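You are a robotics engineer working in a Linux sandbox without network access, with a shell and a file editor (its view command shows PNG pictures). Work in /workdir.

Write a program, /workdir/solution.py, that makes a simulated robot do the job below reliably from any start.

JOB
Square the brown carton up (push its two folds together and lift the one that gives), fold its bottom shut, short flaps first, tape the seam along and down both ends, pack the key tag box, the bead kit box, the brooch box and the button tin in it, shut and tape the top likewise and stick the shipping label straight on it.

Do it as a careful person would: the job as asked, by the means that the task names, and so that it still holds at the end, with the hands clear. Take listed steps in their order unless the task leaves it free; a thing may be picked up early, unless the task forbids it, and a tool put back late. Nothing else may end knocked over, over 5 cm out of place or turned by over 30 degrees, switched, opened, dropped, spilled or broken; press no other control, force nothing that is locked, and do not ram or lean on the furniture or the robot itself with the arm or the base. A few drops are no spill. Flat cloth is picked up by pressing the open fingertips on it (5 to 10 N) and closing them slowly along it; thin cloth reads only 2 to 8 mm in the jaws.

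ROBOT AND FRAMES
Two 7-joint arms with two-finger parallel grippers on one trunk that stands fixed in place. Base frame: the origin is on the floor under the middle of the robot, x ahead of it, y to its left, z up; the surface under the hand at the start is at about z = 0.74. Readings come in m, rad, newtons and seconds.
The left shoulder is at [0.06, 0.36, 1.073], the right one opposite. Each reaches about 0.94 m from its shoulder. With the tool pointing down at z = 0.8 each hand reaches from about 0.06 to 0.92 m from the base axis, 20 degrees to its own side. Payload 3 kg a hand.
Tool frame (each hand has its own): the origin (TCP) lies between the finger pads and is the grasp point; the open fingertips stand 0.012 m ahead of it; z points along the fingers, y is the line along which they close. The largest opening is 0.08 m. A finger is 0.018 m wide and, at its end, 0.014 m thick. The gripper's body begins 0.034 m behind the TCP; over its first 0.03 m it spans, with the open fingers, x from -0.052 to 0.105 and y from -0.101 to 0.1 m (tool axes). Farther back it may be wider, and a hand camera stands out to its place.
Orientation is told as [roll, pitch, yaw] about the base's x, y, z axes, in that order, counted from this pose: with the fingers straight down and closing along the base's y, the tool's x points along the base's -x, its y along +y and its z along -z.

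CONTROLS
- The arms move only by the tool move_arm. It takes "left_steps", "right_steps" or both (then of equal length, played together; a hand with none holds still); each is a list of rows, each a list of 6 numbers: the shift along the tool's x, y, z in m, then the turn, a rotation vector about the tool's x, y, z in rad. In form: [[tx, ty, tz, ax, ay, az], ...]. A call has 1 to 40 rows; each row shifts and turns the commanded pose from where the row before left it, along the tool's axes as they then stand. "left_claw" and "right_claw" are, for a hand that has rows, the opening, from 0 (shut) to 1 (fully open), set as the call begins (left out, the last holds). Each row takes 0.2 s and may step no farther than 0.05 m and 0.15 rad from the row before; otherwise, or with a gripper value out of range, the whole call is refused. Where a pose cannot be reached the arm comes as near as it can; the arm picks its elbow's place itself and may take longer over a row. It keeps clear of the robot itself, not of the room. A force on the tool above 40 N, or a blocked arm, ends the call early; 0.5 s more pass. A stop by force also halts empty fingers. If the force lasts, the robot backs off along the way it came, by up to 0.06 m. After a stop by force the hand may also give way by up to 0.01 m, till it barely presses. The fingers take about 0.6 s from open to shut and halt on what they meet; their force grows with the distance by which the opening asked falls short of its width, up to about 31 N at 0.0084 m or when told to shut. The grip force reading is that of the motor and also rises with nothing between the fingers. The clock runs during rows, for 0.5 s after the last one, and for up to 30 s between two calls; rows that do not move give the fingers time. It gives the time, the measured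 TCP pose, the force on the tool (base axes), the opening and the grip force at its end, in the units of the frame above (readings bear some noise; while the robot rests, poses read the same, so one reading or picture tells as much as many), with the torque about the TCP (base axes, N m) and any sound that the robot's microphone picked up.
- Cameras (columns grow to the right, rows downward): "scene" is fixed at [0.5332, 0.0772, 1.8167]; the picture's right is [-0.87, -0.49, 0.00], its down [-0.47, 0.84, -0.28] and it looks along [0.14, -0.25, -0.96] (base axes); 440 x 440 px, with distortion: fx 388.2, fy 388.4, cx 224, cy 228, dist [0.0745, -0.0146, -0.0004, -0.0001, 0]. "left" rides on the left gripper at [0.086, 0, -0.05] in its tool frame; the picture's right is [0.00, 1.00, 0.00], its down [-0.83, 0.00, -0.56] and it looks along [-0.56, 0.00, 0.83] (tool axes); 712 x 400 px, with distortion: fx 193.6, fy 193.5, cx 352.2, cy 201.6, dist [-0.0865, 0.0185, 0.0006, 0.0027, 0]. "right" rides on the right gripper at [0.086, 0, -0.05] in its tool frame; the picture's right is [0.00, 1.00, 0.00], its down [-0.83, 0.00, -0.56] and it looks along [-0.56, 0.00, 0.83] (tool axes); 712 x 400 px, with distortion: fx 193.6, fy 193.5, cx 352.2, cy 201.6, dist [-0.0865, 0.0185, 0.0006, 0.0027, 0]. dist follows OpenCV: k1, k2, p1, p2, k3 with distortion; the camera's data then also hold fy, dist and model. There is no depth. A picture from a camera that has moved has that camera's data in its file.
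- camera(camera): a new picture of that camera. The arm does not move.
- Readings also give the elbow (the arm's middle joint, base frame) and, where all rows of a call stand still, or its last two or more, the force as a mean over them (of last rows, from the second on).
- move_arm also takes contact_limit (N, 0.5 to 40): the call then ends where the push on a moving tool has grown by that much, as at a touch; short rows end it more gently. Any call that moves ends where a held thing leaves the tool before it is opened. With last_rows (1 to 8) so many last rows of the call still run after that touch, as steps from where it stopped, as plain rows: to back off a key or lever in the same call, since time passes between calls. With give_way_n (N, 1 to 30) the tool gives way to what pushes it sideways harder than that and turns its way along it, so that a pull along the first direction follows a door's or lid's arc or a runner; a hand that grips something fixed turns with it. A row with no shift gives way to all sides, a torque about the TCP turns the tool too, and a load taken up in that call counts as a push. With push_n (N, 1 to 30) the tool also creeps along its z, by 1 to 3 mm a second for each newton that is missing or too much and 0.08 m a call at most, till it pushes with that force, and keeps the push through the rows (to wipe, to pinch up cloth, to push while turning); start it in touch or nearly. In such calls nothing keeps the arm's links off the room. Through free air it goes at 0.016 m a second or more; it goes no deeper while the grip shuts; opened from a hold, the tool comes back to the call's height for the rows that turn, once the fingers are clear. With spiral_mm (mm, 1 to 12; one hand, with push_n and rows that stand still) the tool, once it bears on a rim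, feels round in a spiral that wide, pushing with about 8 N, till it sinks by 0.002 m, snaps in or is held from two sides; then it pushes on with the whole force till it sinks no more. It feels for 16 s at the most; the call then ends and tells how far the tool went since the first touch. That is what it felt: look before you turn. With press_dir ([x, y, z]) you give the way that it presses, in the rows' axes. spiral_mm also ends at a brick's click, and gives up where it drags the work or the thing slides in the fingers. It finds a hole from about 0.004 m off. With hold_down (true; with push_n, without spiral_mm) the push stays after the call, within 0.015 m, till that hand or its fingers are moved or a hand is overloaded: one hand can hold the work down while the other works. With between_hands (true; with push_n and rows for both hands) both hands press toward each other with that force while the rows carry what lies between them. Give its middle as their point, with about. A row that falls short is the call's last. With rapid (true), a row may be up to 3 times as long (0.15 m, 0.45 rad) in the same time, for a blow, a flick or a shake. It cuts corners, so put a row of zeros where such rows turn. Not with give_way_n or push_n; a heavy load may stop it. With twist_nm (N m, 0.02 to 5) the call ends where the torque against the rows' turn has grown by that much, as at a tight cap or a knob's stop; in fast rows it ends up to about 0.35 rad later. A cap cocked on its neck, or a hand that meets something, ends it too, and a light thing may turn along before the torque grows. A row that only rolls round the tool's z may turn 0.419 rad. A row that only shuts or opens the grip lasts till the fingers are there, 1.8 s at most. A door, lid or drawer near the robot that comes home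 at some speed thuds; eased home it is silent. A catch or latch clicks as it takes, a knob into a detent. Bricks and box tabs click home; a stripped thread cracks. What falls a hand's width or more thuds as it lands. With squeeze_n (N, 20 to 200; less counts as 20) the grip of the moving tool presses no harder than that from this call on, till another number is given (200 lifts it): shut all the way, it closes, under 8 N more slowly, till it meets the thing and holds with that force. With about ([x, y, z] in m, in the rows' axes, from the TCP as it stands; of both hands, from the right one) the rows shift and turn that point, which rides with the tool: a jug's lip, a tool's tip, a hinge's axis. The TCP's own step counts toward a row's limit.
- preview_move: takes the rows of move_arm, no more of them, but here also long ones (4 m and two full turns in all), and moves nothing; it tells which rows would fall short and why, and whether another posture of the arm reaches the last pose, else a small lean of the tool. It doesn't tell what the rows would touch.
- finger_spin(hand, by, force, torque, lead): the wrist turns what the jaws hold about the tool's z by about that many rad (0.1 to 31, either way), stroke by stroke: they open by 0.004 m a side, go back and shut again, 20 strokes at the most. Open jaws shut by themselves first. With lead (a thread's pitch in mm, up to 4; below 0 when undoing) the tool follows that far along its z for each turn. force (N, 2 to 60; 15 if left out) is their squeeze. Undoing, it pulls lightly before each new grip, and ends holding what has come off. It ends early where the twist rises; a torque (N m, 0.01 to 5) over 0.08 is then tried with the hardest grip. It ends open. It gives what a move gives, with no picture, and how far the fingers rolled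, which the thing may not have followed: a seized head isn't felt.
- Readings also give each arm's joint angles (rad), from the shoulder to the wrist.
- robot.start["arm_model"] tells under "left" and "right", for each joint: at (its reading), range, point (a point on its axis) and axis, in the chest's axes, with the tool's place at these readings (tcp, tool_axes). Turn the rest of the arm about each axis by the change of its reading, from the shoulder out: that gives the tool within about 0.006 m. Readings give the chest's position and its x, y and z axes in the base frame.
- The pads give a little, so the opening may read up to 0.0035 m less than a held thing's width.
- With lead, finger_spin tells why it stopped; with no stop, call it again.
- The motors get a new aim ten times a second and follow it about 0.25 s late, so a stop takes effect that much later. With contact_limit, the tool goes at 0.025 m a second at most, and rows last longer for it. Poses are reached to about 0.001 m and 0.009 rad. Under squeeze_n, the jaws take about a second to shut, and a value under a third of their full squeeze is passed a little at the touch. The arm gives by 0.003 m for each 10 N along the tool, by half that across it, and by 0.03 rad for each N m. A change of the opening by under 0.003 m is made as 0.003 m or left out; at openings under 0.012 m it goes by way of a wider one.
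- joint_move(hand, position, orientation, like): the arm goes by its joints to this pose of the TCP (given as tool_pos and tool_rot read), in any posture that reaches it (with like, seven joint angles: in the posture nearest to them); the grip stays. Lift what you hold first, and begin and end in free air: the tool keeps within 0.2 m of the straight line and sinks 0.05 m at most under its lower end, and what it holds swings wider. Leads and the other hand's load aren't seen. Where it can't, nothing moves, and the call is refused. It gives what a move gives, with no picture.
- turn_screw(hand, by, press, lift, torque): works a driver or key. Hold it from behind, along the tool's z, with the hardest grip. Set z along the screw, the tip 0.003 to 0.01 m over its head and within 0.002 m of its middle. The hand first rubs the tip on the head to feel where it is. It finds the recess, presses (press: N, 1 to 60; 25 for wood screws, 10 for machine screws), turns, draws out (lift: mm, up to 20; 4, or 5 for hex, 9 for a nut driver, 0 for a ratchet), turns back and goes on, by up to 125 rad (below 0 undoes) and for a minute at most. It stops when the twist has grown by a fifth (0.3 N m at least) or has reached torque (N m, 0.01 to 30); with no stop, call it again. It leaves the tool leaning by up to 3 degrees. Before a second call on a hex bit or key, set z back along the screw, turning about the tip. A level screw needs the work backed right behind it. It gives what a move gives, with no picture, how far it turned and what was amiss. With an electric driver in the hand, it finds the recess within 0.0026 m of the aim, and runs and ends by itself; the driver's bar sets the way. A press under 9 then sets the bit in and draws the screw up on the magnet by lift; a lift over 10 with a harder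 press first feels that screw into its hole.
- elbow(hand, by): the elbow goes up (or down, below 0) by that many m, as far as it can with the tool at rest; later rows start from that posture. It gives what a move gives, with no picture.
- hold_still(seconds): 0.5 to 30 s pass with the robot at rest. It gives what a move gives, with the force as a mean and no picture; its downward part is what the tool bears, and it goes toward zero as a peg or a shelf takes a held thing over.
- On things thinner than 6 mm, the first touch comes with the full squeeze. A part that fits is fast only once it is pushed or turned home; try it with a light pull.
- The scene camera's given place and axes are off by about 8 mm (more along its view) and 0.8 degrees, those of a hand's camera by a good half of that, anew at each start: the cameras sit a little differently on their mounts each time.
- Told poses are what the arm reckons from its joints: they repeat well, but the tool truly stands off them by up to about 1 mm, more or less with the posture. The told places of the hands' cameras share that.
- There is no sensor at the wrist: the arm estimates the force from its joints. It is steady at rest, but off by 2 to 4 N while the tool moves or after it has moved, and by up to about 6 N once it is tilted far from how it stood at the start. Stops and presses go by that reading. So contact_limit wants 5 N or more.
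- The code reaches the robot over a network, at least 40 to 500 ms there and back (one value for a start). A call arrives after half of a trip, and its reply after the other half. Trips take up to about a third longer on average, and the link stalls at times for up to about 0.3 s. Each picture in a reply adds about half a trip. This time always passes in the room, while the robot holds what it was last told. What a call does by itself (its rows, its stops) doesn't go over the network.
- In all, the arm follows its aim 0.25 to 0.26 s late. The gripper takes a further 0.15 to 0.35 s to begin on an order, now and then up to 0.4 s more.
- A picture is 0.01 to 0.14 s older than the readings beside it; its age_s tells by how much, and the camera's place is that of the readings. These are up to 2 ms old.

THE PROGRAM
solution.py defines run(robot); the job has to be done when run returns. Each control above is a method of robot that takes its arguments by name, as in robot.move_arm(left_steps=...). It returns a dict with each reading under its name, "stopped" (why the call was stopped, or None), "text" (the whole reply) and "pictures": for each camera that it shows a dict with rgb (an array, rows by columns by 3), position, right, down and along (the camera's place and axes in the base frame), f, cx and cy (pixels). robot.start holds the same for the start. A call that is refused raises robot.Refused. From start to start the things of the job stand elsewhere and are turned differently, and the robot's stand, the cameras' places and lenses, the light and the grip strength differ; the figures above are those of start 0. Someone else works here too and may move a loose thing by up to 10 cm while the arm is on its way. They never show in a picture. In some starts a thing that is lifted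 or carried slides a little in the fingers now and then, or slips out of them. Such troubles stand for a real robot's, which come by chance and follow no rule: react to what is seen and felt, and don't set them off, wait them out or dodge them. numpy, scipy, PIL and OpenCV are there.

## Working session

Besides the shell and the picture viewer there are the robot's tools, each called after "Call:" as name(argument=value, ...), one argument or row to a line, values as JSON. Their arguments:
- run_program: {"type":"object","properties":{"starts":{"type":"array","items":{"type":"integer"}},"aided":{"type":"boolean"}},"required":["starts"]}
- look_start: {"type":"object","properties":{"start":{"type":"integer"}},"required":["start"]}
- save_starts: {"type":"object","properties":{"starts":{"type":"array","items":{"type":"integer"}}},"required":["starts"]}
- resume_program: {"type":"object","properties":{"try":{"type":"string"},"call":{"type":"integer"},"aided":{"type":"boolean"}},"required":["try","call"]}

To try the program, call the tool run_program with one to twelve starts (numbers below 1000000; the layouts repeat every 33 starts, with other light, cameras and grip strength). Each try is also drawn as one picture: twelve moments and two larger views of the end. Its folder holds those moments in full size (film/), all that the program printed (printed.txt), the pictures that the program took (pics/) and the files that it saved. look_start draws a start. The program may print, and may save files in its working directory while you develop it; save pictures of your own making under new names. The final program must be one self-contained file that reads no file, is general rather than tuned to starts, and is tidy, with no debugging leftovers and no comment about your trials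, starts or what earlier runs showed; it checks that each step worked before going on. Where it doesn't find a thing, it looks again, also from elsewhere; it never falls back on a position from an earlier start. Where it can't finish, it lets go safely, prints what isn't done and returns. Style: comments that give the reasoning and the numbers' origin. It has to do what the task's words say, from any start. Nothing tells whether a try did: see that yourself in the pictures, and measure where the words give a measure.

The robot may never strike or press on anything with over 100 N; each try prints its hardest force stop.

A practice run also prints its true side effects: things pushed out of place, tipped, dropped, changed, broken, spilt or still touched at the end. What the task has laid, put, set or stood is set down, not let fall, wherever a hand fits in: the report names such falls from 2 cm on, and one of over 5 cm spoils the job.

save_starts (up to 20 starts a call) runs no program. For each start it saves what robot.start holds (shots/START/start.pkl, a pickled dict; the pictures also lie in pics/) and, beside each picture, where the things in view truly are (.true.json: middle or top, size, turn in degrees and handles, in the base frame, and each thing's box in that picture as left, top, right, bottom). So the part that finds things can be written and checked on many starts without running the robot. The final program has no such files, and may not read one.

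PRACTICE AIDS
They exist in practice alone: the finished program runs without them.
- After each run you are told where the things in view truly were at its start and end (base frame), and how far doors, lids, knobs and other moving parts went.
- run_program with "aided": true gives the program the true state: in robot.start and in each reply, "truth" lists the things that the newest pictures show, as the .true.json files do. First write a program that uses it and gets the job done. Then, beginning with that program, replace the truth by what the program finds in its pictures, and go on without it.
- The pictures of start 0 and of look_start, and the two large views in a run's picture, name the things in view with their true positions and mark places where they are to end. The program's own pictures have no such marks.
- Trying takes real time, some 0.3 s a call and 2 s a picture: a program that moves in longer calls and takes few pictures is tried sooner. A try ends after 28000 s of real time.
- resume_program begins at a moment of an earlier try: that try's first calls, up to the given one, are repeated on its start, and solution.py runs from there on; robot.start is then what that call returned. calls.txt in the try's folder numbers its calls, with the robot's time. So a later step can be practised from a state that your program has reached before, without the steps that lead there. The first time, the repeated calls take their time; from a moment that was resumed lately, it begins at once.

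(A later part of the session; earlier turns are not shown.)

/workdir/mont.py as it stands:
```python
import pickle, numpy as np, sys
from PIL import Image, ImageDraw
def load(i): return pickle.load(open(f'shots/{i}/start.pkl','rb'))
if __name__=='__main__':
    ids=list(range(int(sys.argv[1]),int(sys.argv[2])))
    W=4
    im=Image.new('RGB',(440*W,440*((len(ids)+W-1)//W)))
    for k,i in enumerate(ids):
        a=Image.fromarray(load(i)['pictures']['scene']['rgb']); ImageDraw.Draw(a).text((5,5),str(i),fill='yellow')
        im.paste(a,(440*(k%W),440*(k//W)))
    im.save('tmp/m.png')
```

```bash
cd /workdir; cat > tab.py <<'EOF'
import json,pickle
names=set()
for i in range(33):
    T={}
    for c in ('scene','left','right'):
        for t in json.load(open(f'shots/{i}/pics/000_{c}.true.json'))['things']:
            T[t['name']]=t
    names|=set(T)
    def f(n):
        t=T.get(n)
        if not t: return '-'
        c=t.get('centre',t.get('top'))
        return '%.3f %.3f %4d'%(c[0],c[1],t.get('yaw',0))
    print(i,'C',f('brown carton'),T.get('brown carton',{}).get('foot_top_z'),T.get('brown carton left wall',{}).get('now'),'|L',f('shipping label'),'|K',f('key tag box'),'|B',f('bead kit box'),'|Br',f('brooch box'),'|T',f('button tin'))
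print(names)
for i in range(0,33,3):
    s=pickle.load(open(f'shots/{i}/start.pkl','rb'))
    print(i,s['chest position'],s['left_tool_pos'],s['right_tool_pos'],s['pictures']['scene']['position'],s['pictures']['left']['f'],s['pictures']['left']['rgb'].shape,s['arm_model']['left']['point'][0])
EOF
python3 tab.py
```

```text
0 C 0.649 -0.188  -71 [0.74, 0.743] 2.0 |L 0.886 0.009  -65 |K 0.736 0.196   87 |B 0.615 -0.005   81 |Br 0.767 0.011  -52 |T 0.624 0.091   59
1 C 0.634 -0.112  -68 [0.74, 0.743] 2.0 |L 0.860 0.084  -86 |K 0.692 0.117   17 |B 0.558 0.233   63 |Br 0.580 0.118 -141 |T 0.818 0.276  -49
2 C 0.661 -0.155  -60 [0.74, 0.743] 2.0 |L 0.852 0.069 -110 |K 0.599 0.080  -76 |B 0.647 0.270   99 |Br 0.834 0.202   87 |T 0.717 0.073 -156
3 C 0.631 -0.115 -113 [0.74, 0.743] 2.0 |L 0.782 0.137 -100 |K 0.579 0.136  -80 |B 0.465 0.003  -80 |Br 0.550 0.260 -169 |T 0.681 0.151  155
4 C 0.578 -0.154  -99 [0.74, 0.743] 2.0 |L 0.746 0.017 -105 |K 0.502 0.026  -16 |B 0.460 0.125  -90 |Br 0.652 0.025   80 |T 0.568 0.123  123
5 C 0.660 -0.056  -68 [0.74, 0.743] 2.0 |L 0.882 0.167 -104 |K 0.610 0.170  -15 |B 0.768 0.143   32 |Br 0.655 0.369   38 |T 0.668 0.250    3
6 C 0.589 -0.212  -79 [0.74, 0.743] 2.0 |L 0.805 0.056  -75 |K 0.690 -0.015   26 |B 0.508 0.109  -82 |Br 0.595 0.210   49 |T 0.521 -0.004  141
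7 C - None 2.0 |L 0.689 0.215 -117 |K 0.441 0.171   57 |B 0.469 0.315  -94 |Br 0.581 0.299    6 |T 0.543 0.189  -79
8 C 0.568 -0.082  -78 [0.74, 0.743] 2.0 |L 0.762 0.050  -62 |K 0.420 0.081   98 |B 0.473 0.211  -25 |Br 0.612 0.276  -90 |T 0.563 0.095  -68
9 C 0.622 -0.173   17 [0.74, 0.743] 2.0 |L 0.781 0.131  -94 |K 0.607 0.346  -96 |B 0.540 0.166  138 |Br 0.694 0.132  110 |T 0.498 -0.017   19
10 C 0.594 -0.226  -67 [0.74, 0.743] 2.0 |L 0.814 0.008  -76 |K 0.576 -0.011  161 |B 0.530 0.211  -56 |Br 0.671 0.087  -18 |T 0.679 -0.012  -99
11 C 0.632 -0.051  -92 [0.74, 0.743] 2.0 |L 0.700 0.172 -106 |K 0.444 0.015  122 |B 0.550 0.157  -25 |Br 0.577 0.270  -11 |T 0.428 0.228  -70
12 C 0.653 -0.021  -71 [0.74, 0.743] 2.0 |L 0.849 0.174 -122 |K 0.553 0.148 -172 |B 0.560 0.263  106 |Br 0.636 0.378  -22 |T 0.652 0.150  110
13 C 0.625 -0.175  -90 [0.74, 0.743] 2.0 |L 0.760 0.040  -90 |K 0.713 0.140   -6 |B 0.518 -0.006   67 |Br 0.457 0.146   78 |T 0.597 0.182  148
14 C 0.646 -0.165 -107 [0.74, 0.743] 2.0 |L 0.775 0.070  -53 |K 0.534 0.022    6 |B 0.543 0.127  -76 |Br 0.668 0.098   91 |T 0.660 0.017   -1
15 C 0.623 -0.202  -93 [0.74, 0.743] 2.0 |L 0.835 0.037 -117 |K 0.573 0.063   80 |B 0.567 0.178   12 |Br 0.735 0.208  -22 |T 0.725 0.060   59
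16 C 0.652 -0.139 -104 [0.74, 0.743] 2.0 |L 0.816 0.067  -58 |K 0.551 0.067  151 |B 0.658 0.201 -176 |Br 0.695 0.092  142 |T 0.543 0.277   33
17 C 0.719 -0.185  -95 [0.74, 0.743] 2.0 |L 0.657 0.158  -63 |K 0.540 -0.035   29 |B 0.464 0.138   68 |Br 0.554 0.152   80 |T 0.684 0.034 -147
18 C - None 2.0 |L 0.760 0.140  -90 |K 0.496 0.105  123 |B 0.536 0.214   97 |Br 0.605 0.191   95 |T 0.641 0.284 -106
19 C 0.616 -0.253  -77 [0.74, 0.743] 2.0 |L 0.820 -0.062  -71 |K 0.531 -0.008  -65 |B 0.541 0.203 -135 |Br 0.617 0.103   -2 |T 0.640 -0.046  -79
20 C 0.625 -0.125  -90 [0.74, 0.743] 2.0 |L 0.760 0.090  -90 |K 0.530 0.239  -70 |B 0.520 0.145    5 |Br 0.638 0.029  -48 |T 0.477 0.045 -124
21 C 0.707 -0.031 -102 [0.74, 0.743] 2.0 |L 0.875 0.167  -75 |K 0.560 0.020 -102 |B 0.631 0.213 -175 |Br 0.744 0.255 -164 |T 0.744 0.151  -95
22 C 0.625 -0.259 -107 [0.74, 0.743] 2.0 |L 0.803 -0.114  -88 |K 0.592 -0.057  -94 |B 0.511 -0.003   90 |Br 0.635 0.088  129 |T 0.708 -0.091  103
23 C 0.610 -0.097 -107 [0.74, 0.743] 2.0 |L 0.687 0.120  -74 |K 0.517 0.303   15 |B 0.518 0.179  -78 |Br 0.663 0.306   27 |T 0.591 0.084 -167
24 C 0.699 -0.113 -114 [0.74, 0.743] 2.0 |L 0.858 0.010  -71 |K 0.556 0.239 -166 |B 0.554 0.092   32 |Br 0.767 0.210  -55 |T 0.699 0.064 -104
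25 C 0.725 -0.225  -90 [0.74, 0.743] 2.0 |L 0.860 -0.010  -90 |K 0.656 -0.020  -90 |B 0.612 0.111  145 |Br 0.717 0.073  101 |T 0.737 -0.034  102
26 C 0.638 -0.250 -100 [0.74, 0.743] 2.0 |L 0.845 -0.038  -98 |K 0.595 0.030  -42 |B 0.587 0.153  -98 |Br 0.695 0.173  -61 |T 0.730 -0.003  -63
27 C 0.554 -0.038  -96 [0.74, 0.743] 2.0 |L 0.734 0.165 -109 |K 0.443 0.172   -3 |B 0.438 0.326 -143 |Br 0.577 0.305   28 |T 0.574 0.139  -33
28 C 0.755 -0.244  -84 [0.74, 0.743] 2.0 |L 0.855 0.085 -119 |K 0.609 -0.012  138 |B 0.638 0.109  -98 |Br 0.730 0.141 -125 |T 0.732 -0.053 -153
29 C 0.569 -0.147  -78 [0.74, 0.743] 2.0 |L 0.767 0.078  -96 |K 0.553 0.052   79 |B 0.555 0.177   98 |Br 0.638 0.228   52 |T 0.639 0.074   69
30 C 0.741 -0.207  -92 [0.74, 0.743] 2.0 |L 0.802 0.032 -115 |K 0.555 0.058  -12 |B 0.488 0.217   62 |Br 0.672 0.095 -162 |T 0.511 -0.102  -38
31 C 0.633 -0.201  -91 [0.74, 0.743] 2.0 |L 0.772 0.032 -118 |K 0.527 0.025  155 |B 0.646 -0.035 -170 |Br 0.589 0.158   76 |T 0.512 0.135 -170
32 C 0.594 -0.150  -72 [0.74, 0.743] 2.0 |L 0.768 0.139  -75 |K 0.519 0.068   71 |B 0.493 0.175  166 |Br 0.615 0.236  108 |T 0.652 0.079 -118
{'brooch box', 'brown carton right bottom flap', 'shipping label', 'label feeder', 'brown carton back top flap', 'brown carton front bottom flap', 'brown carton right wall', 'brown carton back wall', 'brown carton left wall', 'brown carton left bottom flap', 'bead kit box', 'brown carton front top flap', 'brown carton', 'key tag box', 'brown carton inside', 'brown carton left top flap', 'button tin', 'red tape gun', 'brown carton back bottom flap'}
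0 [0.0, 0.0, 1.0731] [0.6273, 0.1596, 1.0513] [0.5371, -0.2519, 1.0351] [0.5332 0.0772 1.8167] 193.6 (400, 712, 3) [0.06, 0.36, 0.0]
3 [0.0001, -0.0, 1.0729] [0.6446, 0.2406, 0.9757] [0.6351, -0.2312, 1.0192] [ 0.5127 -0.0545  1.7681] 193.6 (400, 712, 3) [0.06, 0.36, 0.0]
6 [0.0002, 0.0001, 1.0731] [0.5082, 0.0942, 0.9814] [0.5917, -0.3067, 1.0475] [0.4068 0.0109 1.7475] 193.6 (400, 712, 3) [0.06, 0.36, 0.0]
9 [0.0, -0.0, 1.0729] [0.5176, 0.1763, 0.98] [0.5382, -0.2174, 1.0583] [ 0.5461 -0.0418  1.8161] 193.6 (400, 712, 3) [0.06, 0.36, 0.0]
12 [0.0002, -0.0002, 1.073] [0.4725, 0.3544, 1.0768] [0.5724, -0.1561, 1.0697] [ 0.6027 -0.151   1.8168] 193.6 (400, 712, 3) [0.06, 0.36, 0.0]
15 [-0.0, -0.0001, 1.0732] [0.6464, 0.1974, 1.0712] [0.6039, -0.2323, 1.0746] [ 0.793  -0.7411  1.5433] 193.6 (400, 712, 3) [0.06, 0.36, 0.0]
18 [-0.0, 0.0, 1.0731] [0.5329, 0.2616, 0.9967] [0.5272, -0.181, 1.0402] [ 0.4518 -0.1024  1.7702] 193.6 (400, 712, 3) [0.06, 0.36, 0.0]
21 [0.0002, 0.0002, 1.0728] [0.6171, 0.2831, 1.0514] [0.5459, -0.1714, 1.0585] [0.6525 0.0752 1.7702] 193.6 (400, 712, 3) [0.06, 0.36, 0.0]
24 [0.0002, -0.0001, 1.0729] [0.6384, 0.2111, 1.0804] [0.5131, -0.2335, 1.0216] [ 0.6252 -0.3496  1.7137] 193.6 (400, 712, 3) [0.06, 0.36, 0.0]
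27 [0.0001, 0.0, 1.0729] [0.5139, 0.3721, 1.004] [0.4803, -0.0689, 1.0377] [0.4746 0.3088 1.7171] 193.6 (400, 712, 3) [0.06, 0.36, 0.0]
30 [0.0, -0.0001, 1.073] [0.5953, 0.2387, 0.9814] [0.4557, -0.2399, 1.0796] [ 0.5288 -0.3436  1.7783] 193.6 (400, 712, 3) [0.06, 0.36, 0.0]
```

```bash
cd /workdir; python3 - <<'EOF'
import json
for i in range(33):
    T={}
    for c in ('scene','left','right'):
        for t in json.load(open(f'shots/{i}/pics/000_{c}.true.json'))['things']:
            T[t['name']]=t
    if 'red tape gun' in T: print(i,T['red tape gun'])
    for n in ('brown carton right wall','brown carton right bottom flap'):
        if n in T: print(i,T[n])
EOF
python3 mont.py 24 33
```

```text
1 {'name': 'red tape gun', 'centre': [0.682, -0.465, 0.769], 'size': [0.307, 0.125, 0.058], 'yaw': 4.0, 'tilt': 0, 'foot_top_z': [0.74, 0.798], 'handles': [[0.59, -0.488, 0.769]], 'box': [191, 149, 283, 265]}
3 {'name': 'red tape gun', 'centre': [0.67, -0.445, 0.769], 'size': [0.307, 0.125, 0.058], 'yaw': 17.0, 'tilt': 0, 'foot_top_z': [0.74, 0.798], 'handles': [[0.585, -0.489, 0.769]], 'box': [132, 55, 280, 241]}
4 {'name': 'red tape gun', 'centre': [0.596, -0.574, 0.769], 'size': [0.307, 0.125, 0.058], 'yaw': 10.0, 'tilt': 0, 'foot_top_z': [0.74, 0.798], 'handles': [[0.507, -0.607, 0.769]], 'box': [111, 50, 261, 244]}
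5 {'name': 'red tape gun', 'centre': [0.711, -0.383, 0.769], 'size': [0.307, 0.125, 0.058], 'yaw': 10.0, 'tilt': 0, 'foot_top_z': [0.74, 0.798], 'handles': [[0.622, -0.416, 0.769]], 'box': [170, 72, 293, 249]}
7 {'name': 'red tape gun', 'centre': [0.69, -0.386, 0.769], 'size': [0.307, 0.125, 0.058], 'yaw': 27.0, 'tilt': 0, 'foot_top_z': [0.74, 0.798], 'handles': [[0.615, -0.444, 0.769]], 'box': [160, 167, 282, 266]}
7 {'name': 'brown carton right bottom flap', 'centre': [0.445, -0.134, 0.744], 'handles': [[0.435, -0.097, 0.744]], 'moves': 'turns', 'axis': [0.58, 0.82, -0.03], 'pivot': [0.476, -0.156, 0.744], 'now': -0.0, 'shut_open': [90.0, 0.0]}
9 {'name': 'red tape gun', 'centre': [0.641, -0.468, 0.769], 'size': [0.307, 0.125, 0.058], 'yaw': 16.0, 'tilt': 0, 'foot_top_z': [0.74, 0.798], 'handles': [[0.556, -0.51, 0.769]], 'box': [163, 107, 275, 250]}
13 {'name': 'brown carton right wall', 'centre': [0.625, -0.36, 0.744], 'moves': 'turns', 'axis': [-1.0, 0.0, 0.0], 'pivot': [0.625, -0.285, 0.743], 'now': 2.0, 'shut_open': [90.0, 0.0]}
13 {'name': 'brown carton right bottom flap', 'centre': [0.54, -0.36, 0.744], 'handles': [[0.51, -0.336, 0.744]], 'moves': 'turns', 'axis': [0.0, 1.0, -0.03], 'pivot': [0.578, -0.36, 0.744], 'now': -0.0, 'shut_open': [90.0, 0.0]}
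15 {'name': 'brown carton right wall', 'centre': [0.614, -0.387, 0.744], 'moves': 'turns', 'axis': [-1.0, 0.04, 0.0], 'pivot': [0.618, -0.311, 0.743], 'now': 2.0, 'shut_open': [90.0, 0.0]}
16 {'name': 'red tape gun', 'centre': [0.678, -0.543, 0.769], 'size': [0.307, 0.125, 0.058], 'yaw': 6.0, 'tilt': 0, 'foot_top_z': [0.74, 0.798], 'handles': [[0.586, -0.57, 0.769]], 'box': [85, 93, 237, 272]}
17 {'name': 'brown carton right bottom flap', 'centre': [0.618, -0.362, 0.744], 'handles': [[0.59, -0.335, 0.744]], 'moves': 'turns', 'axis': [0.09, 1.0, -0.03], 'pivot': [0.656, -0.365, 0.744], 'now': -0.0, 'shut_open': [90.0, 0.0]}
18 {'name': 'red tape gun', 'centre': [0.639, -0.456, 0.769], 'size': [0.307, 0.125, 0.058], 'yaw': 10.0, 'tilt': 0, 'foot_top_z': [0.74, 0.798], 'handles': [[0.55, -0.489, 0.769]], 'box': [146, 114, 261, 262]}
18 {'name': 'brown carton right bottom flap', 'centre': [0.522, -0.006, 0.744], 'handles': [[0.545, 0.025, 0.744]], 'moves': 'turns', 'axis': [1.0, 0.05, -0.03], 'pivot': [0.524, -0.044, 0.744], 'now': -0.0, 'shut_open': [90.0, 0.0]}
20 {'name': 'red tape gun', 'centre': [0.639, -0.506, 0.769], 'size': [0.307, 0.125, 0.058], 'yaw': 10.0, 'tilt': 0, 'foot_top_z': [0.74, 0.798], 'handles': [[0.55, -0.539, 0.769]], 'box': [146, 137, 268, 284]}
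22 {'name': 'red tape gun', 'centre': [0.658, -0.61, 0.769], 'size': [0.307, 0.125, 0.058], 'yaw': 15.0, 'tilt': 0, 'foot_top_z': [0.74, 0.798], 'handles': [[0.572, -0.651, 0.769]], 'box': [204, 151, 306, 267]}
24 {'name': 'red tape gun', 'centre': [0.689, -0.485, 0.769], 'size': [0.307, 0.125, 0.058], 'yaw': 23.0, 'tilt': 0, 'foot_top_z': [0.74, 0.798], 'handles': [[0.61, -0.538, 0.769]], 'box': [162, 159, 275, 258]}
```

View /workdir/tmp/m.png

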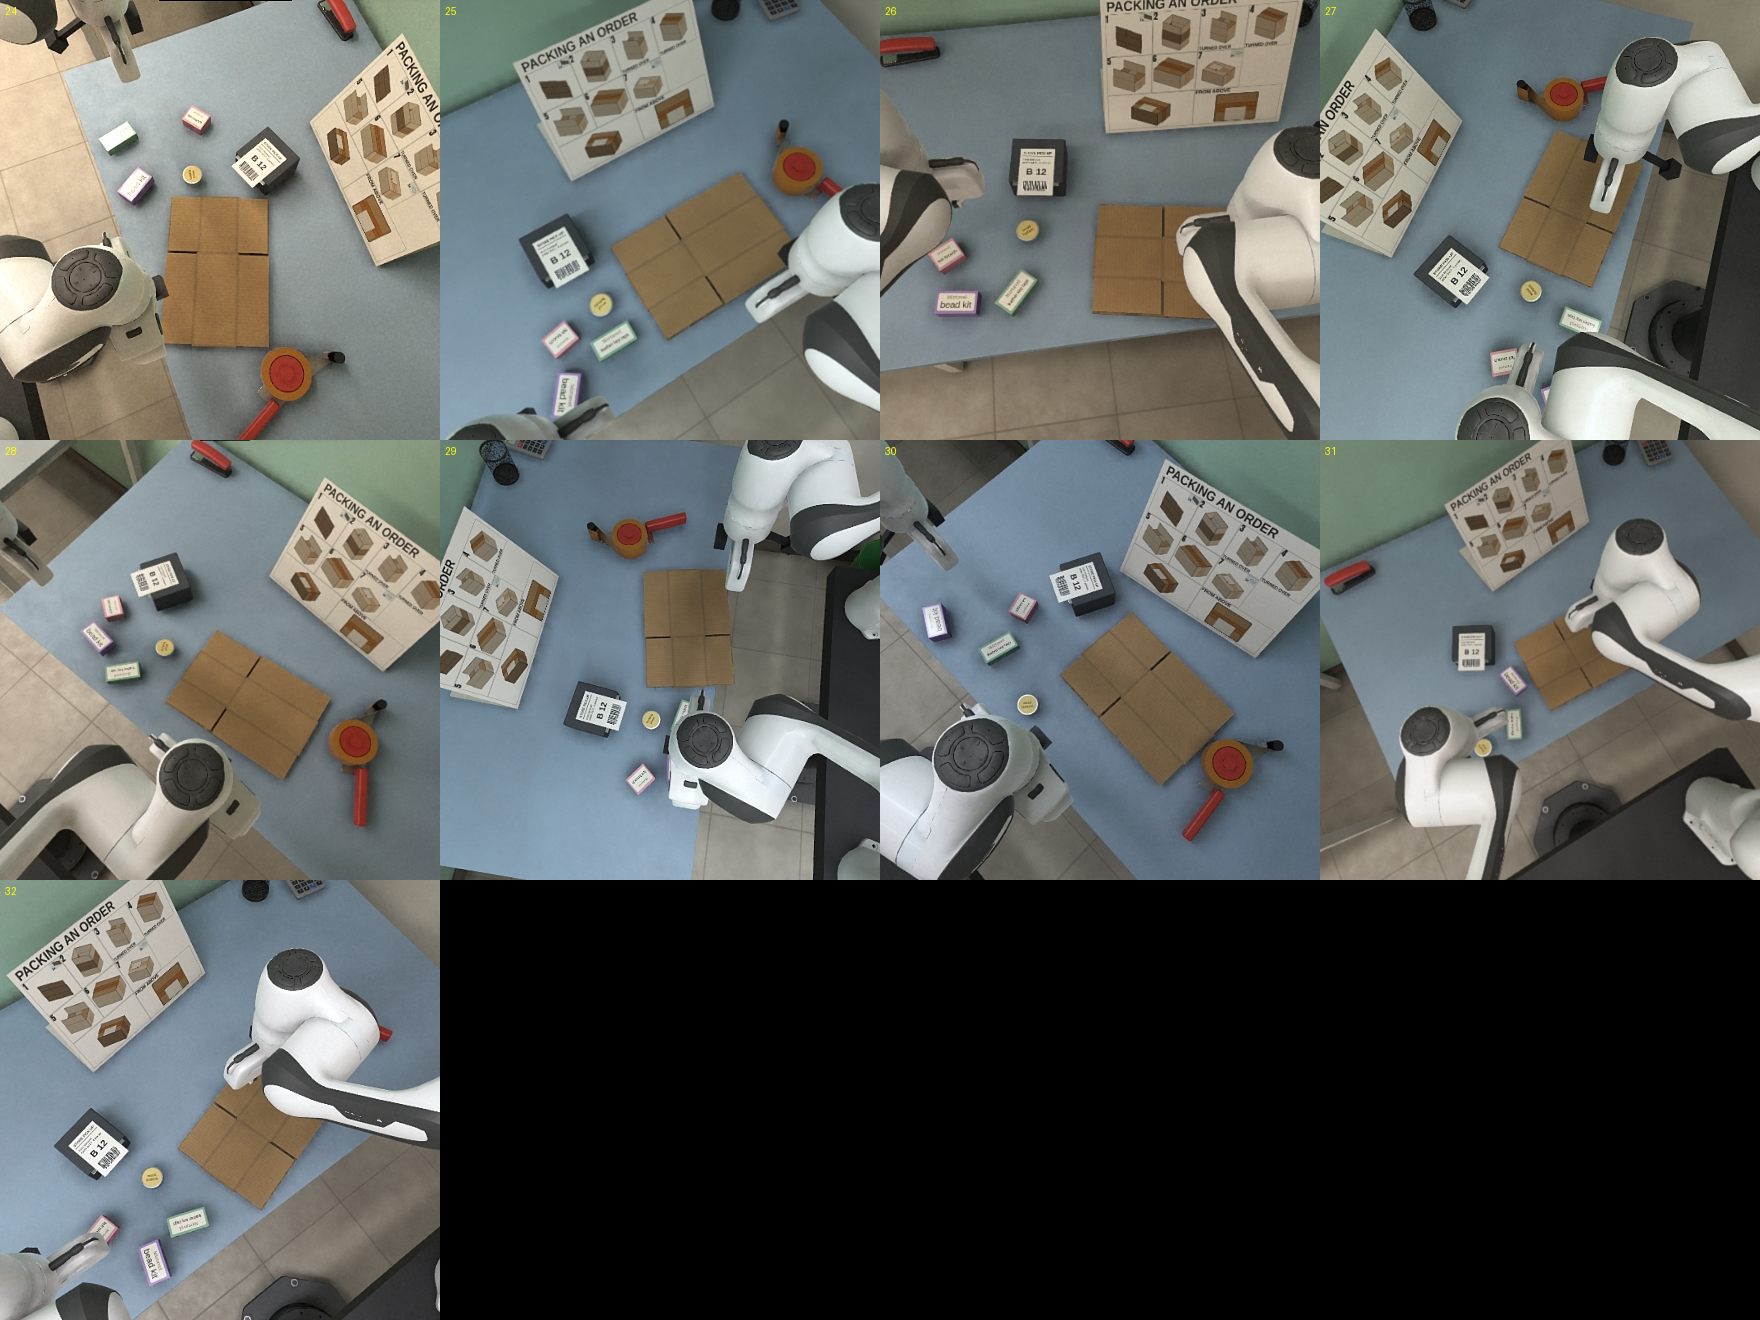

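```bash
cd /workdir; mkdir -p dev; cat > dev/lib0.py <<'EOF'
import numpy as np, cv2, pickle
from scipy.spatial.transform import Rotation as Rot
from PIL import Image
R0=np.diag([-1.,1.,-1.])
def rpy(r): return Rot.from_euler('xyz',r).as_matrix()@R0
def to_rpy(R): return Rot.from_matrix(R@R0).as_euler('xyz')
def Rx(a): return Rot.from_rotvec([np.radians(a),0,0]).as_matrix()
def Ry(a): return Rot.from_rotvec([0,np.radians(a),0]).as_matrix()
def Rz(a): return Rot.from_rotvec([0,0,np.radians(a)]).as_matrix()
def A(*v): return np.array(v,float)
class Bot:
    def __init__(s,robot):
        s.r=robot; s.last=robot.start; s.n=0
    def pose(s,h): return np.array(s.last[h+'_tool_pos']), rpy(s.last[h+'_tool_rot'])
    def rows(s,p0,R0_,p1,R1,n):
        out=[]; rv=Rot.from_matrix(R0_.T@R1).as_rotvec()/n; R=R0_
        for i in range(n):
            out.append(list(R.T@(p1-p0)/n)+list(rv)); R=R@Rot.from_rotvec(rv).as_matrix()
        return [[float(x) for x in r] for r in out]
    def go(s,left=None,right=None,step=0.04,turn=0.13,**kw):
        T={h:t for h,t in (('left',left),('right',right)) if t is not None}
        n=1
        for h,(p,R) in T.items():
            p0,Rc=s.pose(h)
            if R is None: R=Rc; T[h]=(p,R)
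            n=max(n,int(np.ceil(np.linalg.norm(p-p0)/step)),int(np.ceil(Rot.from_matrix(Rc.T@R).magnitude()/turn)))
        rows={h:s.rows(*s.pose(h),np.array(p,float),R,n) for h,(p,R) in T.items()}
        for i in range(0,n,40):
            s.last=s.r.move_arm(**{h+'_steps':r[i:i+40] for h,r in rows.items()},**kw)
            if s.last['stopped']: break
        for h,(p,R) in T.items():
            p1,R1=s.pose(h)
            print('go',h,np.round(p,4),'err',np.round((p1-p)*1000,1),'%.1f'%np.degrees(Rot.from_matrix(R1.T@R).magnitude()),'F',s.last[h+'_contact_force'],'w',s.last[h+'_width'],'stop',s.last['stopped'],'t',s.last['time_s'])
        return s.last
    def cam(s,c):
        r=s.r.camera(camera=c); return r
EOF
cat > dev/e1.py <<'EOF'
def run(robot):
    b=Bot(robot)
    print(robot.start['truth'])
    r=b.go(right=(A(0.72,-0.25,1.05),Ry(-15)@R0),left=(A(0.6,0.3,1.05),R0))
    print(r['text']); print(r.keys()); print(r['pictures'].keys())
    b.cam('right')
    b.go(right=(A(0.86,-0.25,1.0),Ry(-25)@R0)); r=b.cam('right'); print(r['text']); print(r.keys())
    b.go(right=(A(0.86,-0.33,1.0),Ry(-25)@R0)); b.cam('right')
    b.go(right=(A(0.86,-0.17,1.0),Ry(-25)@R0)); b.cam('right')
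    b.go(right=(A(0.65,-0.47,0.95),R0)); b.cam('right')
    b.go(right=(A(0.68,-0.47,0.86),R0)); b.cam('right')
    b.go(right=(A(0.78,-0.45,0.86),Ry(15)@R0)); b.cam('right')
    b.go(right=(A(0.74,-0.42,0.86),Rz(-90)@R0)); b.cam('right')
    b.go(right=(A(0.74,-0.46,0.86),Rz(90)@R0)); b.cam('right')
    b.go(left=(A(0.80,0.09,0.90),R0)); b.cam('left')
    b.go(left=(A(0.84,0.12,0.88),Rz(-90)@R0)); b.cam('left')
    b.cam('scene')
EOF
cat dev/lib0.py dev/e1.py > solution.py
```

```text
(no output)
```

Call:
run_program(
  starts=[1],
  aided=true,
)

```text
start 1: the program ran to its end; ended at 40 s after 23 calls; force stops 0; side effects: none; picture: runs/004_start1/film.png
truly, at the start (base frame, m): brown carton middle [0.634, -0.112, 0.742], turned -68.0 degrees; key tag box middle [0.692, 0.117, 0.754], turned 17.0 degrees; brown carton inside top [0.592, -0.129, 0.818], turned -68.0 degrees; bead kit box middle [0.558, 0.233, 0.757], turned 63.0 degrees; brooch box middle [0.58, 0.118, 0.756], turned -141.0 degrees; button tin middle [0.818, 0.276, 0.754], turned -49.0 degrees; shipping label middle [0.86, 0.084, 0.815], turned -86.0 degrees; brown carton back bottom flap middle [0.606, -0.284, 0.751], turned to 0.0 degrees (shut 90.0, open 0.0); brown carton front bottom flap middle [0.551, -0.145, 0.742], turned to 0.0 degrees (shut 90.0, open 0.0); brown carton left bottom flap middle [0.542, -0.111, 0.748], turned to 0.0 degrees (shut 90.0, open 0.0); brown carton back wall middle [0.689, -0.252, 0.751], turned to 178.0 degrees (shut 90.0, open 0.0); brown carton left wall middle [0.621, -0.08, 0.748], turned to 2.0 degrees (shut 90.0, open 0.0); brown carton back top flap middle [0.772, -0.219, 0.751], turned to 0.0 degrees (shut 90.0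, open 0.0); red tape gun middle [0.682, -0.465, 0.769], turned 4.0 degrees; brown carton front top flap middle [0.717, -0.08, 0.742], turned to 0.0 degrees (shut 90.0, open 0.0); brown carton left top flap middle [0.7, -0.048, 0.748], turned to 0.0 degrees (shut 90.0, open 0.0)
truly, at the end (base frame, m): brown carton middle [0.634, -0.112, 0.742], turned -68.0 degrees; key tag box middle [0.692, 0.117, 0.754], turned 17.0 degrees; brown carton inside top [0.592, -0.129, 0.818], turned -68.0 degrees; bead kit box middle [0.558, 0.233, 0.757], turned 63.0 degrees; brooch box middle [0.58, 0.118, 0.756], turned -141.0 degrees; button tin middle [0.818, 0.276, 0.754], turned -49.0 degrees; shipping label middle [0.86, 0.084, 0.815], turned -86.0 degrees; red tape gun middle [0.682, -0.465, 0.769], turned 4.0 degrees; label feeder middle [0.886, 0.085, 0.777], turned -86.0 degrees; brown carton right wall middle [0.702, -0.284, 0.744], turned to 2.0 degrees (shut 90.0, open 0.0); brown carton right bottom flap middle [0.623, -0.315, 0.744], turned to -0.0 degrees (shut 90.0, open 0.0); brown carton back wall middle [0.689, -0.252, 0.751], turned to 178.0 degrees (shut 90.0, open 0.0); brown carton right top flap middle [0.781, -0.253, 0.744], turned to -0.0 degrees (shut 90.0, open 0.0); brown carton back bottom flap middle [0.606, -0.284, 0.751], turned to 0.0 degrees (shut 90.0, open 0.0); brown carton back top flap middle [0.772, -0.219, 0.751], turned to 0.0 degrees (shut 90.0, open 0.0); brown carton left top flap middle [0.7, -0.048, 0.748], turned to 0.0 degrees (shut 90.0, open 0.0)
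truly, parts that move: brown carton back bottom flap turns from 90 (shut) to 0 (open) degrees: 0 at the start, 0 to 0 on the way, 0 at the end; brown carton front bottom flap turns from 90 (shut) to 0 (open) degrees: 0 at the start, 0 to 0 on the way, 0 at the end; brown carton left bottom flap turns from 90 (shut) to 0 (open) degrees: 0 at the start, 0 to 0 on the way, 0 at the end; brown carton back wall turns from 90 (shut) to 0 (open) degrees: 178 at the start, 178 to 178 on the way, 178 at the end; brown carton left wall turns from 90 (shut) to 0 (open) degrees: 2 at the start, 2 to 2 on the way, 2 at the end; brown carton back top flap turns from 90 (shut) to 0 (open) degrees: 0 at the start, 0 to 0 on the way, 0 at the end; brown carton front top flap turns from 90 (shut) to 0 (open) degrees: 0 at the start, 0 to 0 on the way, 0 at the end; brown carton left top flap turns from 90 (shut) to 0 (open) degrees: 0 at the start, 0 to 0 on the way, 0 at the end
stop None t 2.0
go right [ 0.72 -0.25  1.05] err [-0.1  0.3  1.3] 0.3 F [1.5, -2.6, 0.7] w 0.08 stop None t 2.0
time_s: 2.0
left_tool_pos: [0.5998, 0.3001, 1.0505]
left_tool_rot: [-0.002, 0.0, -0.002]
left_contact_force: [-1.6, -0.3, 0.5]
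left_torque: [0.17, 0.02, -0.05]
left_width: 0.08
left_gripper_force: 0.1
left_joint angles: [0.089, 0.009, 0.021, 2.114, 0.002, 1.019, 0.108]
left_elbow: [0.1452, 0.3511, 1.3881]
right_tool_pos: [0.7199, -0.2497, 1.0513]
right_tool_rot: [-0.005, -0.26, 0.002]
right_contact_force: [1.5, -2.6, 0.7]
right_torque: [0.11, 0.14, 0.25]
right_width: 0.08
right_gripper_force: 0.0
right_joint angles: [0.117, 0.26, 0.061, 1.855, -0.093, 0.773, 0.232]
right_elbow: [0.2189, -0.3361, 1.357]
left joints allow a turn about the tool's z of: [3.665, -1.92]
right joints allow a turn about the tool's z of: [1.92, -4.014]
chest position: [-0.0003, -0.0001, 1.073]
chest axes: [[1.0, 0.0, 0.0002], [0.0, 1.0, 0.0001], [-0.0002, -0.0001, 1.0]]
dict_keys(['stopped', 'text', 'time_s', 'left_tool_pos', 'left_tool_rot', 'left_contact_force', 'left_torque', 'left_width', 'left_gripper_force', 'left_joint angles', 'left_elbow', 'right_tool_pos', 'right_tool_rot', 'right_contact_force', 'right_torque', 'right_width', 'right_gripper_force', 'right_joint angles', 'right_elbow', "left joints allow a turn about the tool's z of", "right joints allow a turn about the tool's z of", 'chest position', 'chest axes', 'truth', 'pictures'])
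dict_keys([])
go right [ 0.86 -0.25  1.  ] err [-0.2 -0.4 -1.5] 0.2 F [0.2, -1.9, 0.9] w 0.08 stop None t 4.6
taken
dict_keys(['stopped', 'text', 'taken', 'truth', 'pictures'])
go right [ 0.86 -0.33  1.  ] err [ 0.8 -0.2  0.2] 0.3 F [0.1, -2.1, 1.0] w 0.08 stop None t 7.0
go right [ 0.86 -0.17  1.  ] err [-0.3 -0.3  0.3] 0.3 F [-0.8, -1.8, 0.9] w 0.08 stop None t 10.4
go right [ 0.65 -0.47  0.95] err [1.5 0.8 0.6] 0.2 F [1.6, -2.4, 1.5] w 0.08 stop None t 14.8
go right [ 0.68 -0.47  0.86] err [-1.3 -1.2  0.5] 0.2 F [1.6, -1.8, 0.5] w 0.08 stop None t 17.9
go right [ 0.78 -0.45  0.86] err [-0.1 -0.1 -1.3] 0.4 F [0.6, -1.3, 0.3] w 0.08 stop None t 20.5
go right [ 0.74 -0.42  0.86] err [ 0.6 -0.6  1.4] 0.4 F [3.5, -0.7, 0.8] w 0.08 stop None t 24.8
go right [ 0.74 -0.46  0.86] err [ 0.6 25.6 -0.1] 109.4 F [0.4, -1.2, 1.8] w 0.08 stop None t 28.9
go left [0.8  0.09 0.9 ] err [0.9 1.5 0.7] 0.1 F [-2.0, 0.4, 0.1] w 0.08 stop None t 33.2
go left [0.84 0.12 0.88] err [-11.9  -6.9   4.1] 21.1 F [-1.1, -0.1, -0.5] w 0.08 stop None t 37.8
```

```bash
cd /workdir; ls -R runs/004_start1; cat runs/004_start1/calls.txt
```

```text
runs/004_start1:
calls.txt
film
film.png
pics
printed.txt
solution.py

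runs/004_start1/film:
00_0s.png
01_5s.png
02_5s.png
03_10s.png
04_18s.png
05_25s.png
06_25s.png
07_33s.png
08_38s.png
09_39s.png
10_39s.png
11_40s.png

runs/004_start1/pics:
000_left.json
000_left.png
000_right.json
000_right.png
000_scene.json
000_scene.png
002_right.json
002_right.png
004_right.json
004_right.png
007_right.json
007_right.png
010_right.json
010_right.png
012_right.json
012_right.png
015_right.json
015_right.png
017_right.json
017_right.png
020_right.json
020_right.png
022_right.json
022_right.png
025_left.json
025_left.png
027_left.json
027_left.png
029_scene.json
029_scene.png
1 2.0 s move_arm
2 2.4 s camera
3 4.6 s move_arm
4 5.1 s camera
5 7.0 s move_arm
6 7.4 s camera
7 10.4 s move_arm
8 10.9 s camera
9 14.8 s move_arm
10 15.3 s camera
11 17.9 s move_arm
12 18.4 s camera
13 20.5 s move_arm
14 20.9 s camera
15 24.8 s move_arm
16 25.2 s camera
17 28.9 s move_arm
18 29.4 s camera
19 33.2 s move_arm
20 33.7 s camera
21 37.8 s move_arm
22 38.3 s camera
23 39.0 s camera
```

View /workdir/runs/004_start1/film.png

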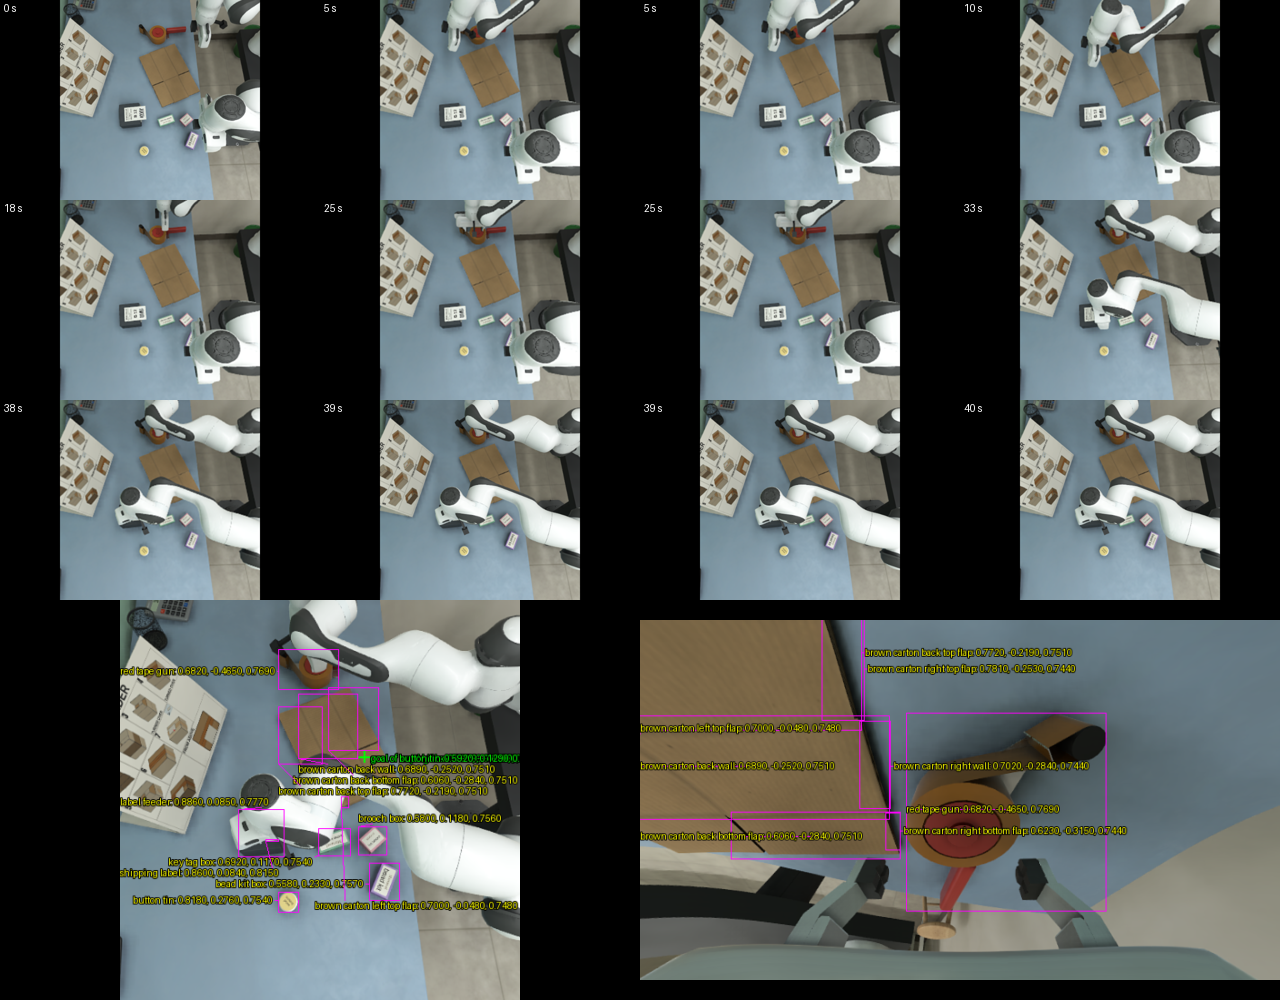

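```bash
cd /workdir; cat > v.py <<'EOF'
import sys, numpy as np
from PIL import Image, ImageDraw
# usage: v.py out cols scale file[:x0,y0,x1,y1][:r180] ...
out,cols,scale=sys.argv[1],int(sys.argv[2]),float(sys.argv[3])
ims=[]
for f in sys.argv[4:]:
    p=f.split(':'); im=Image.open(p[0]).convert('RGB')
    for q in p[1:]:
        if q[0]=='r': im=im.rotate(int(q[1:]),expand=True)
        else: im=im.crop(tuple(map(int,q.split(','))))
    im=im.resize((int(im.width*scale),int(im.height*scale)),Image.LANCZOS)
    ImageDraw.Draw(im).text((3,3),p[0].split('/')[-1],fill='yellow')
    ims.append(im)
w=max(i.width for i in ims);h=max(i.height for i in ims)
o=Image.new('RGB',(w*cols,h*((len(ims)+cols-1)//cols)))
for k,i in enumerate(ims): o.paste(i,(w*(k%cols),h*(k//cols)))
o.save(out)
EOF
P=runs/004_start1/pics; python3 v.py tmp/a.png 1 2.2 $P/004_right.png:r180 $P/007_right.png:r180
```

```text
(no output)
```

View /workdir/tmp/a.png

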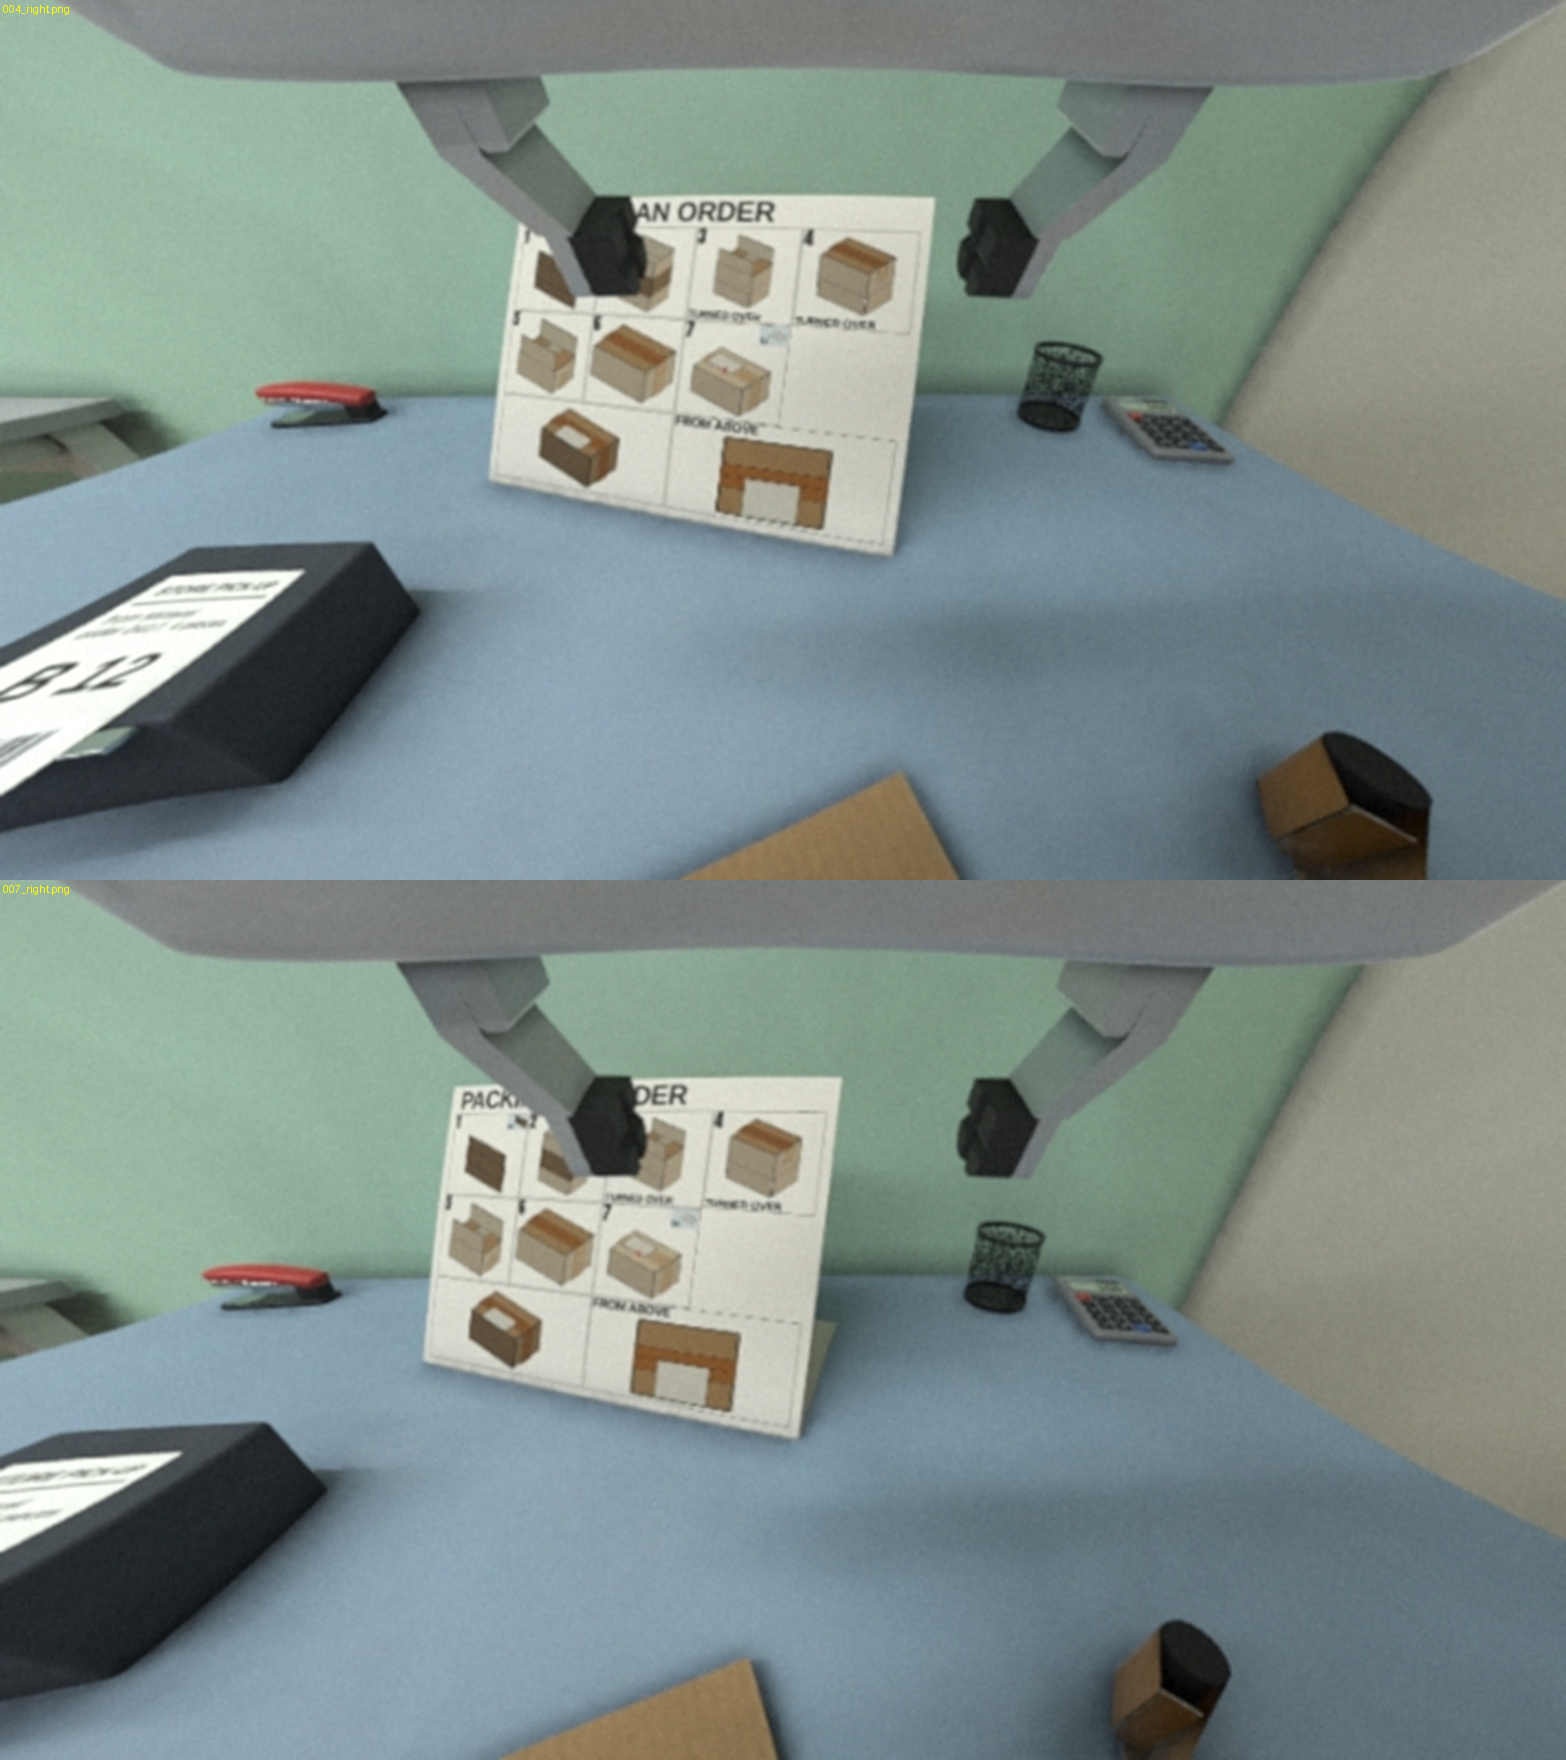

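```bash
cd /workdir; P=runs/004_start1/pics; python3 v.py tmp/a.png 2 1.6 $P/012_right.png:130,0,580,400 $P/015_right.png:130,0,580,400 $P/017_right.png:130,0,580,400 $P/020_right.png:130,0,580,400;  python3 v.py tmp/b.png 2 1.4 $P/025_left.png:130,0,580,400 $P/027_left.png:130,0,580,400
```

```text
(no output)
```

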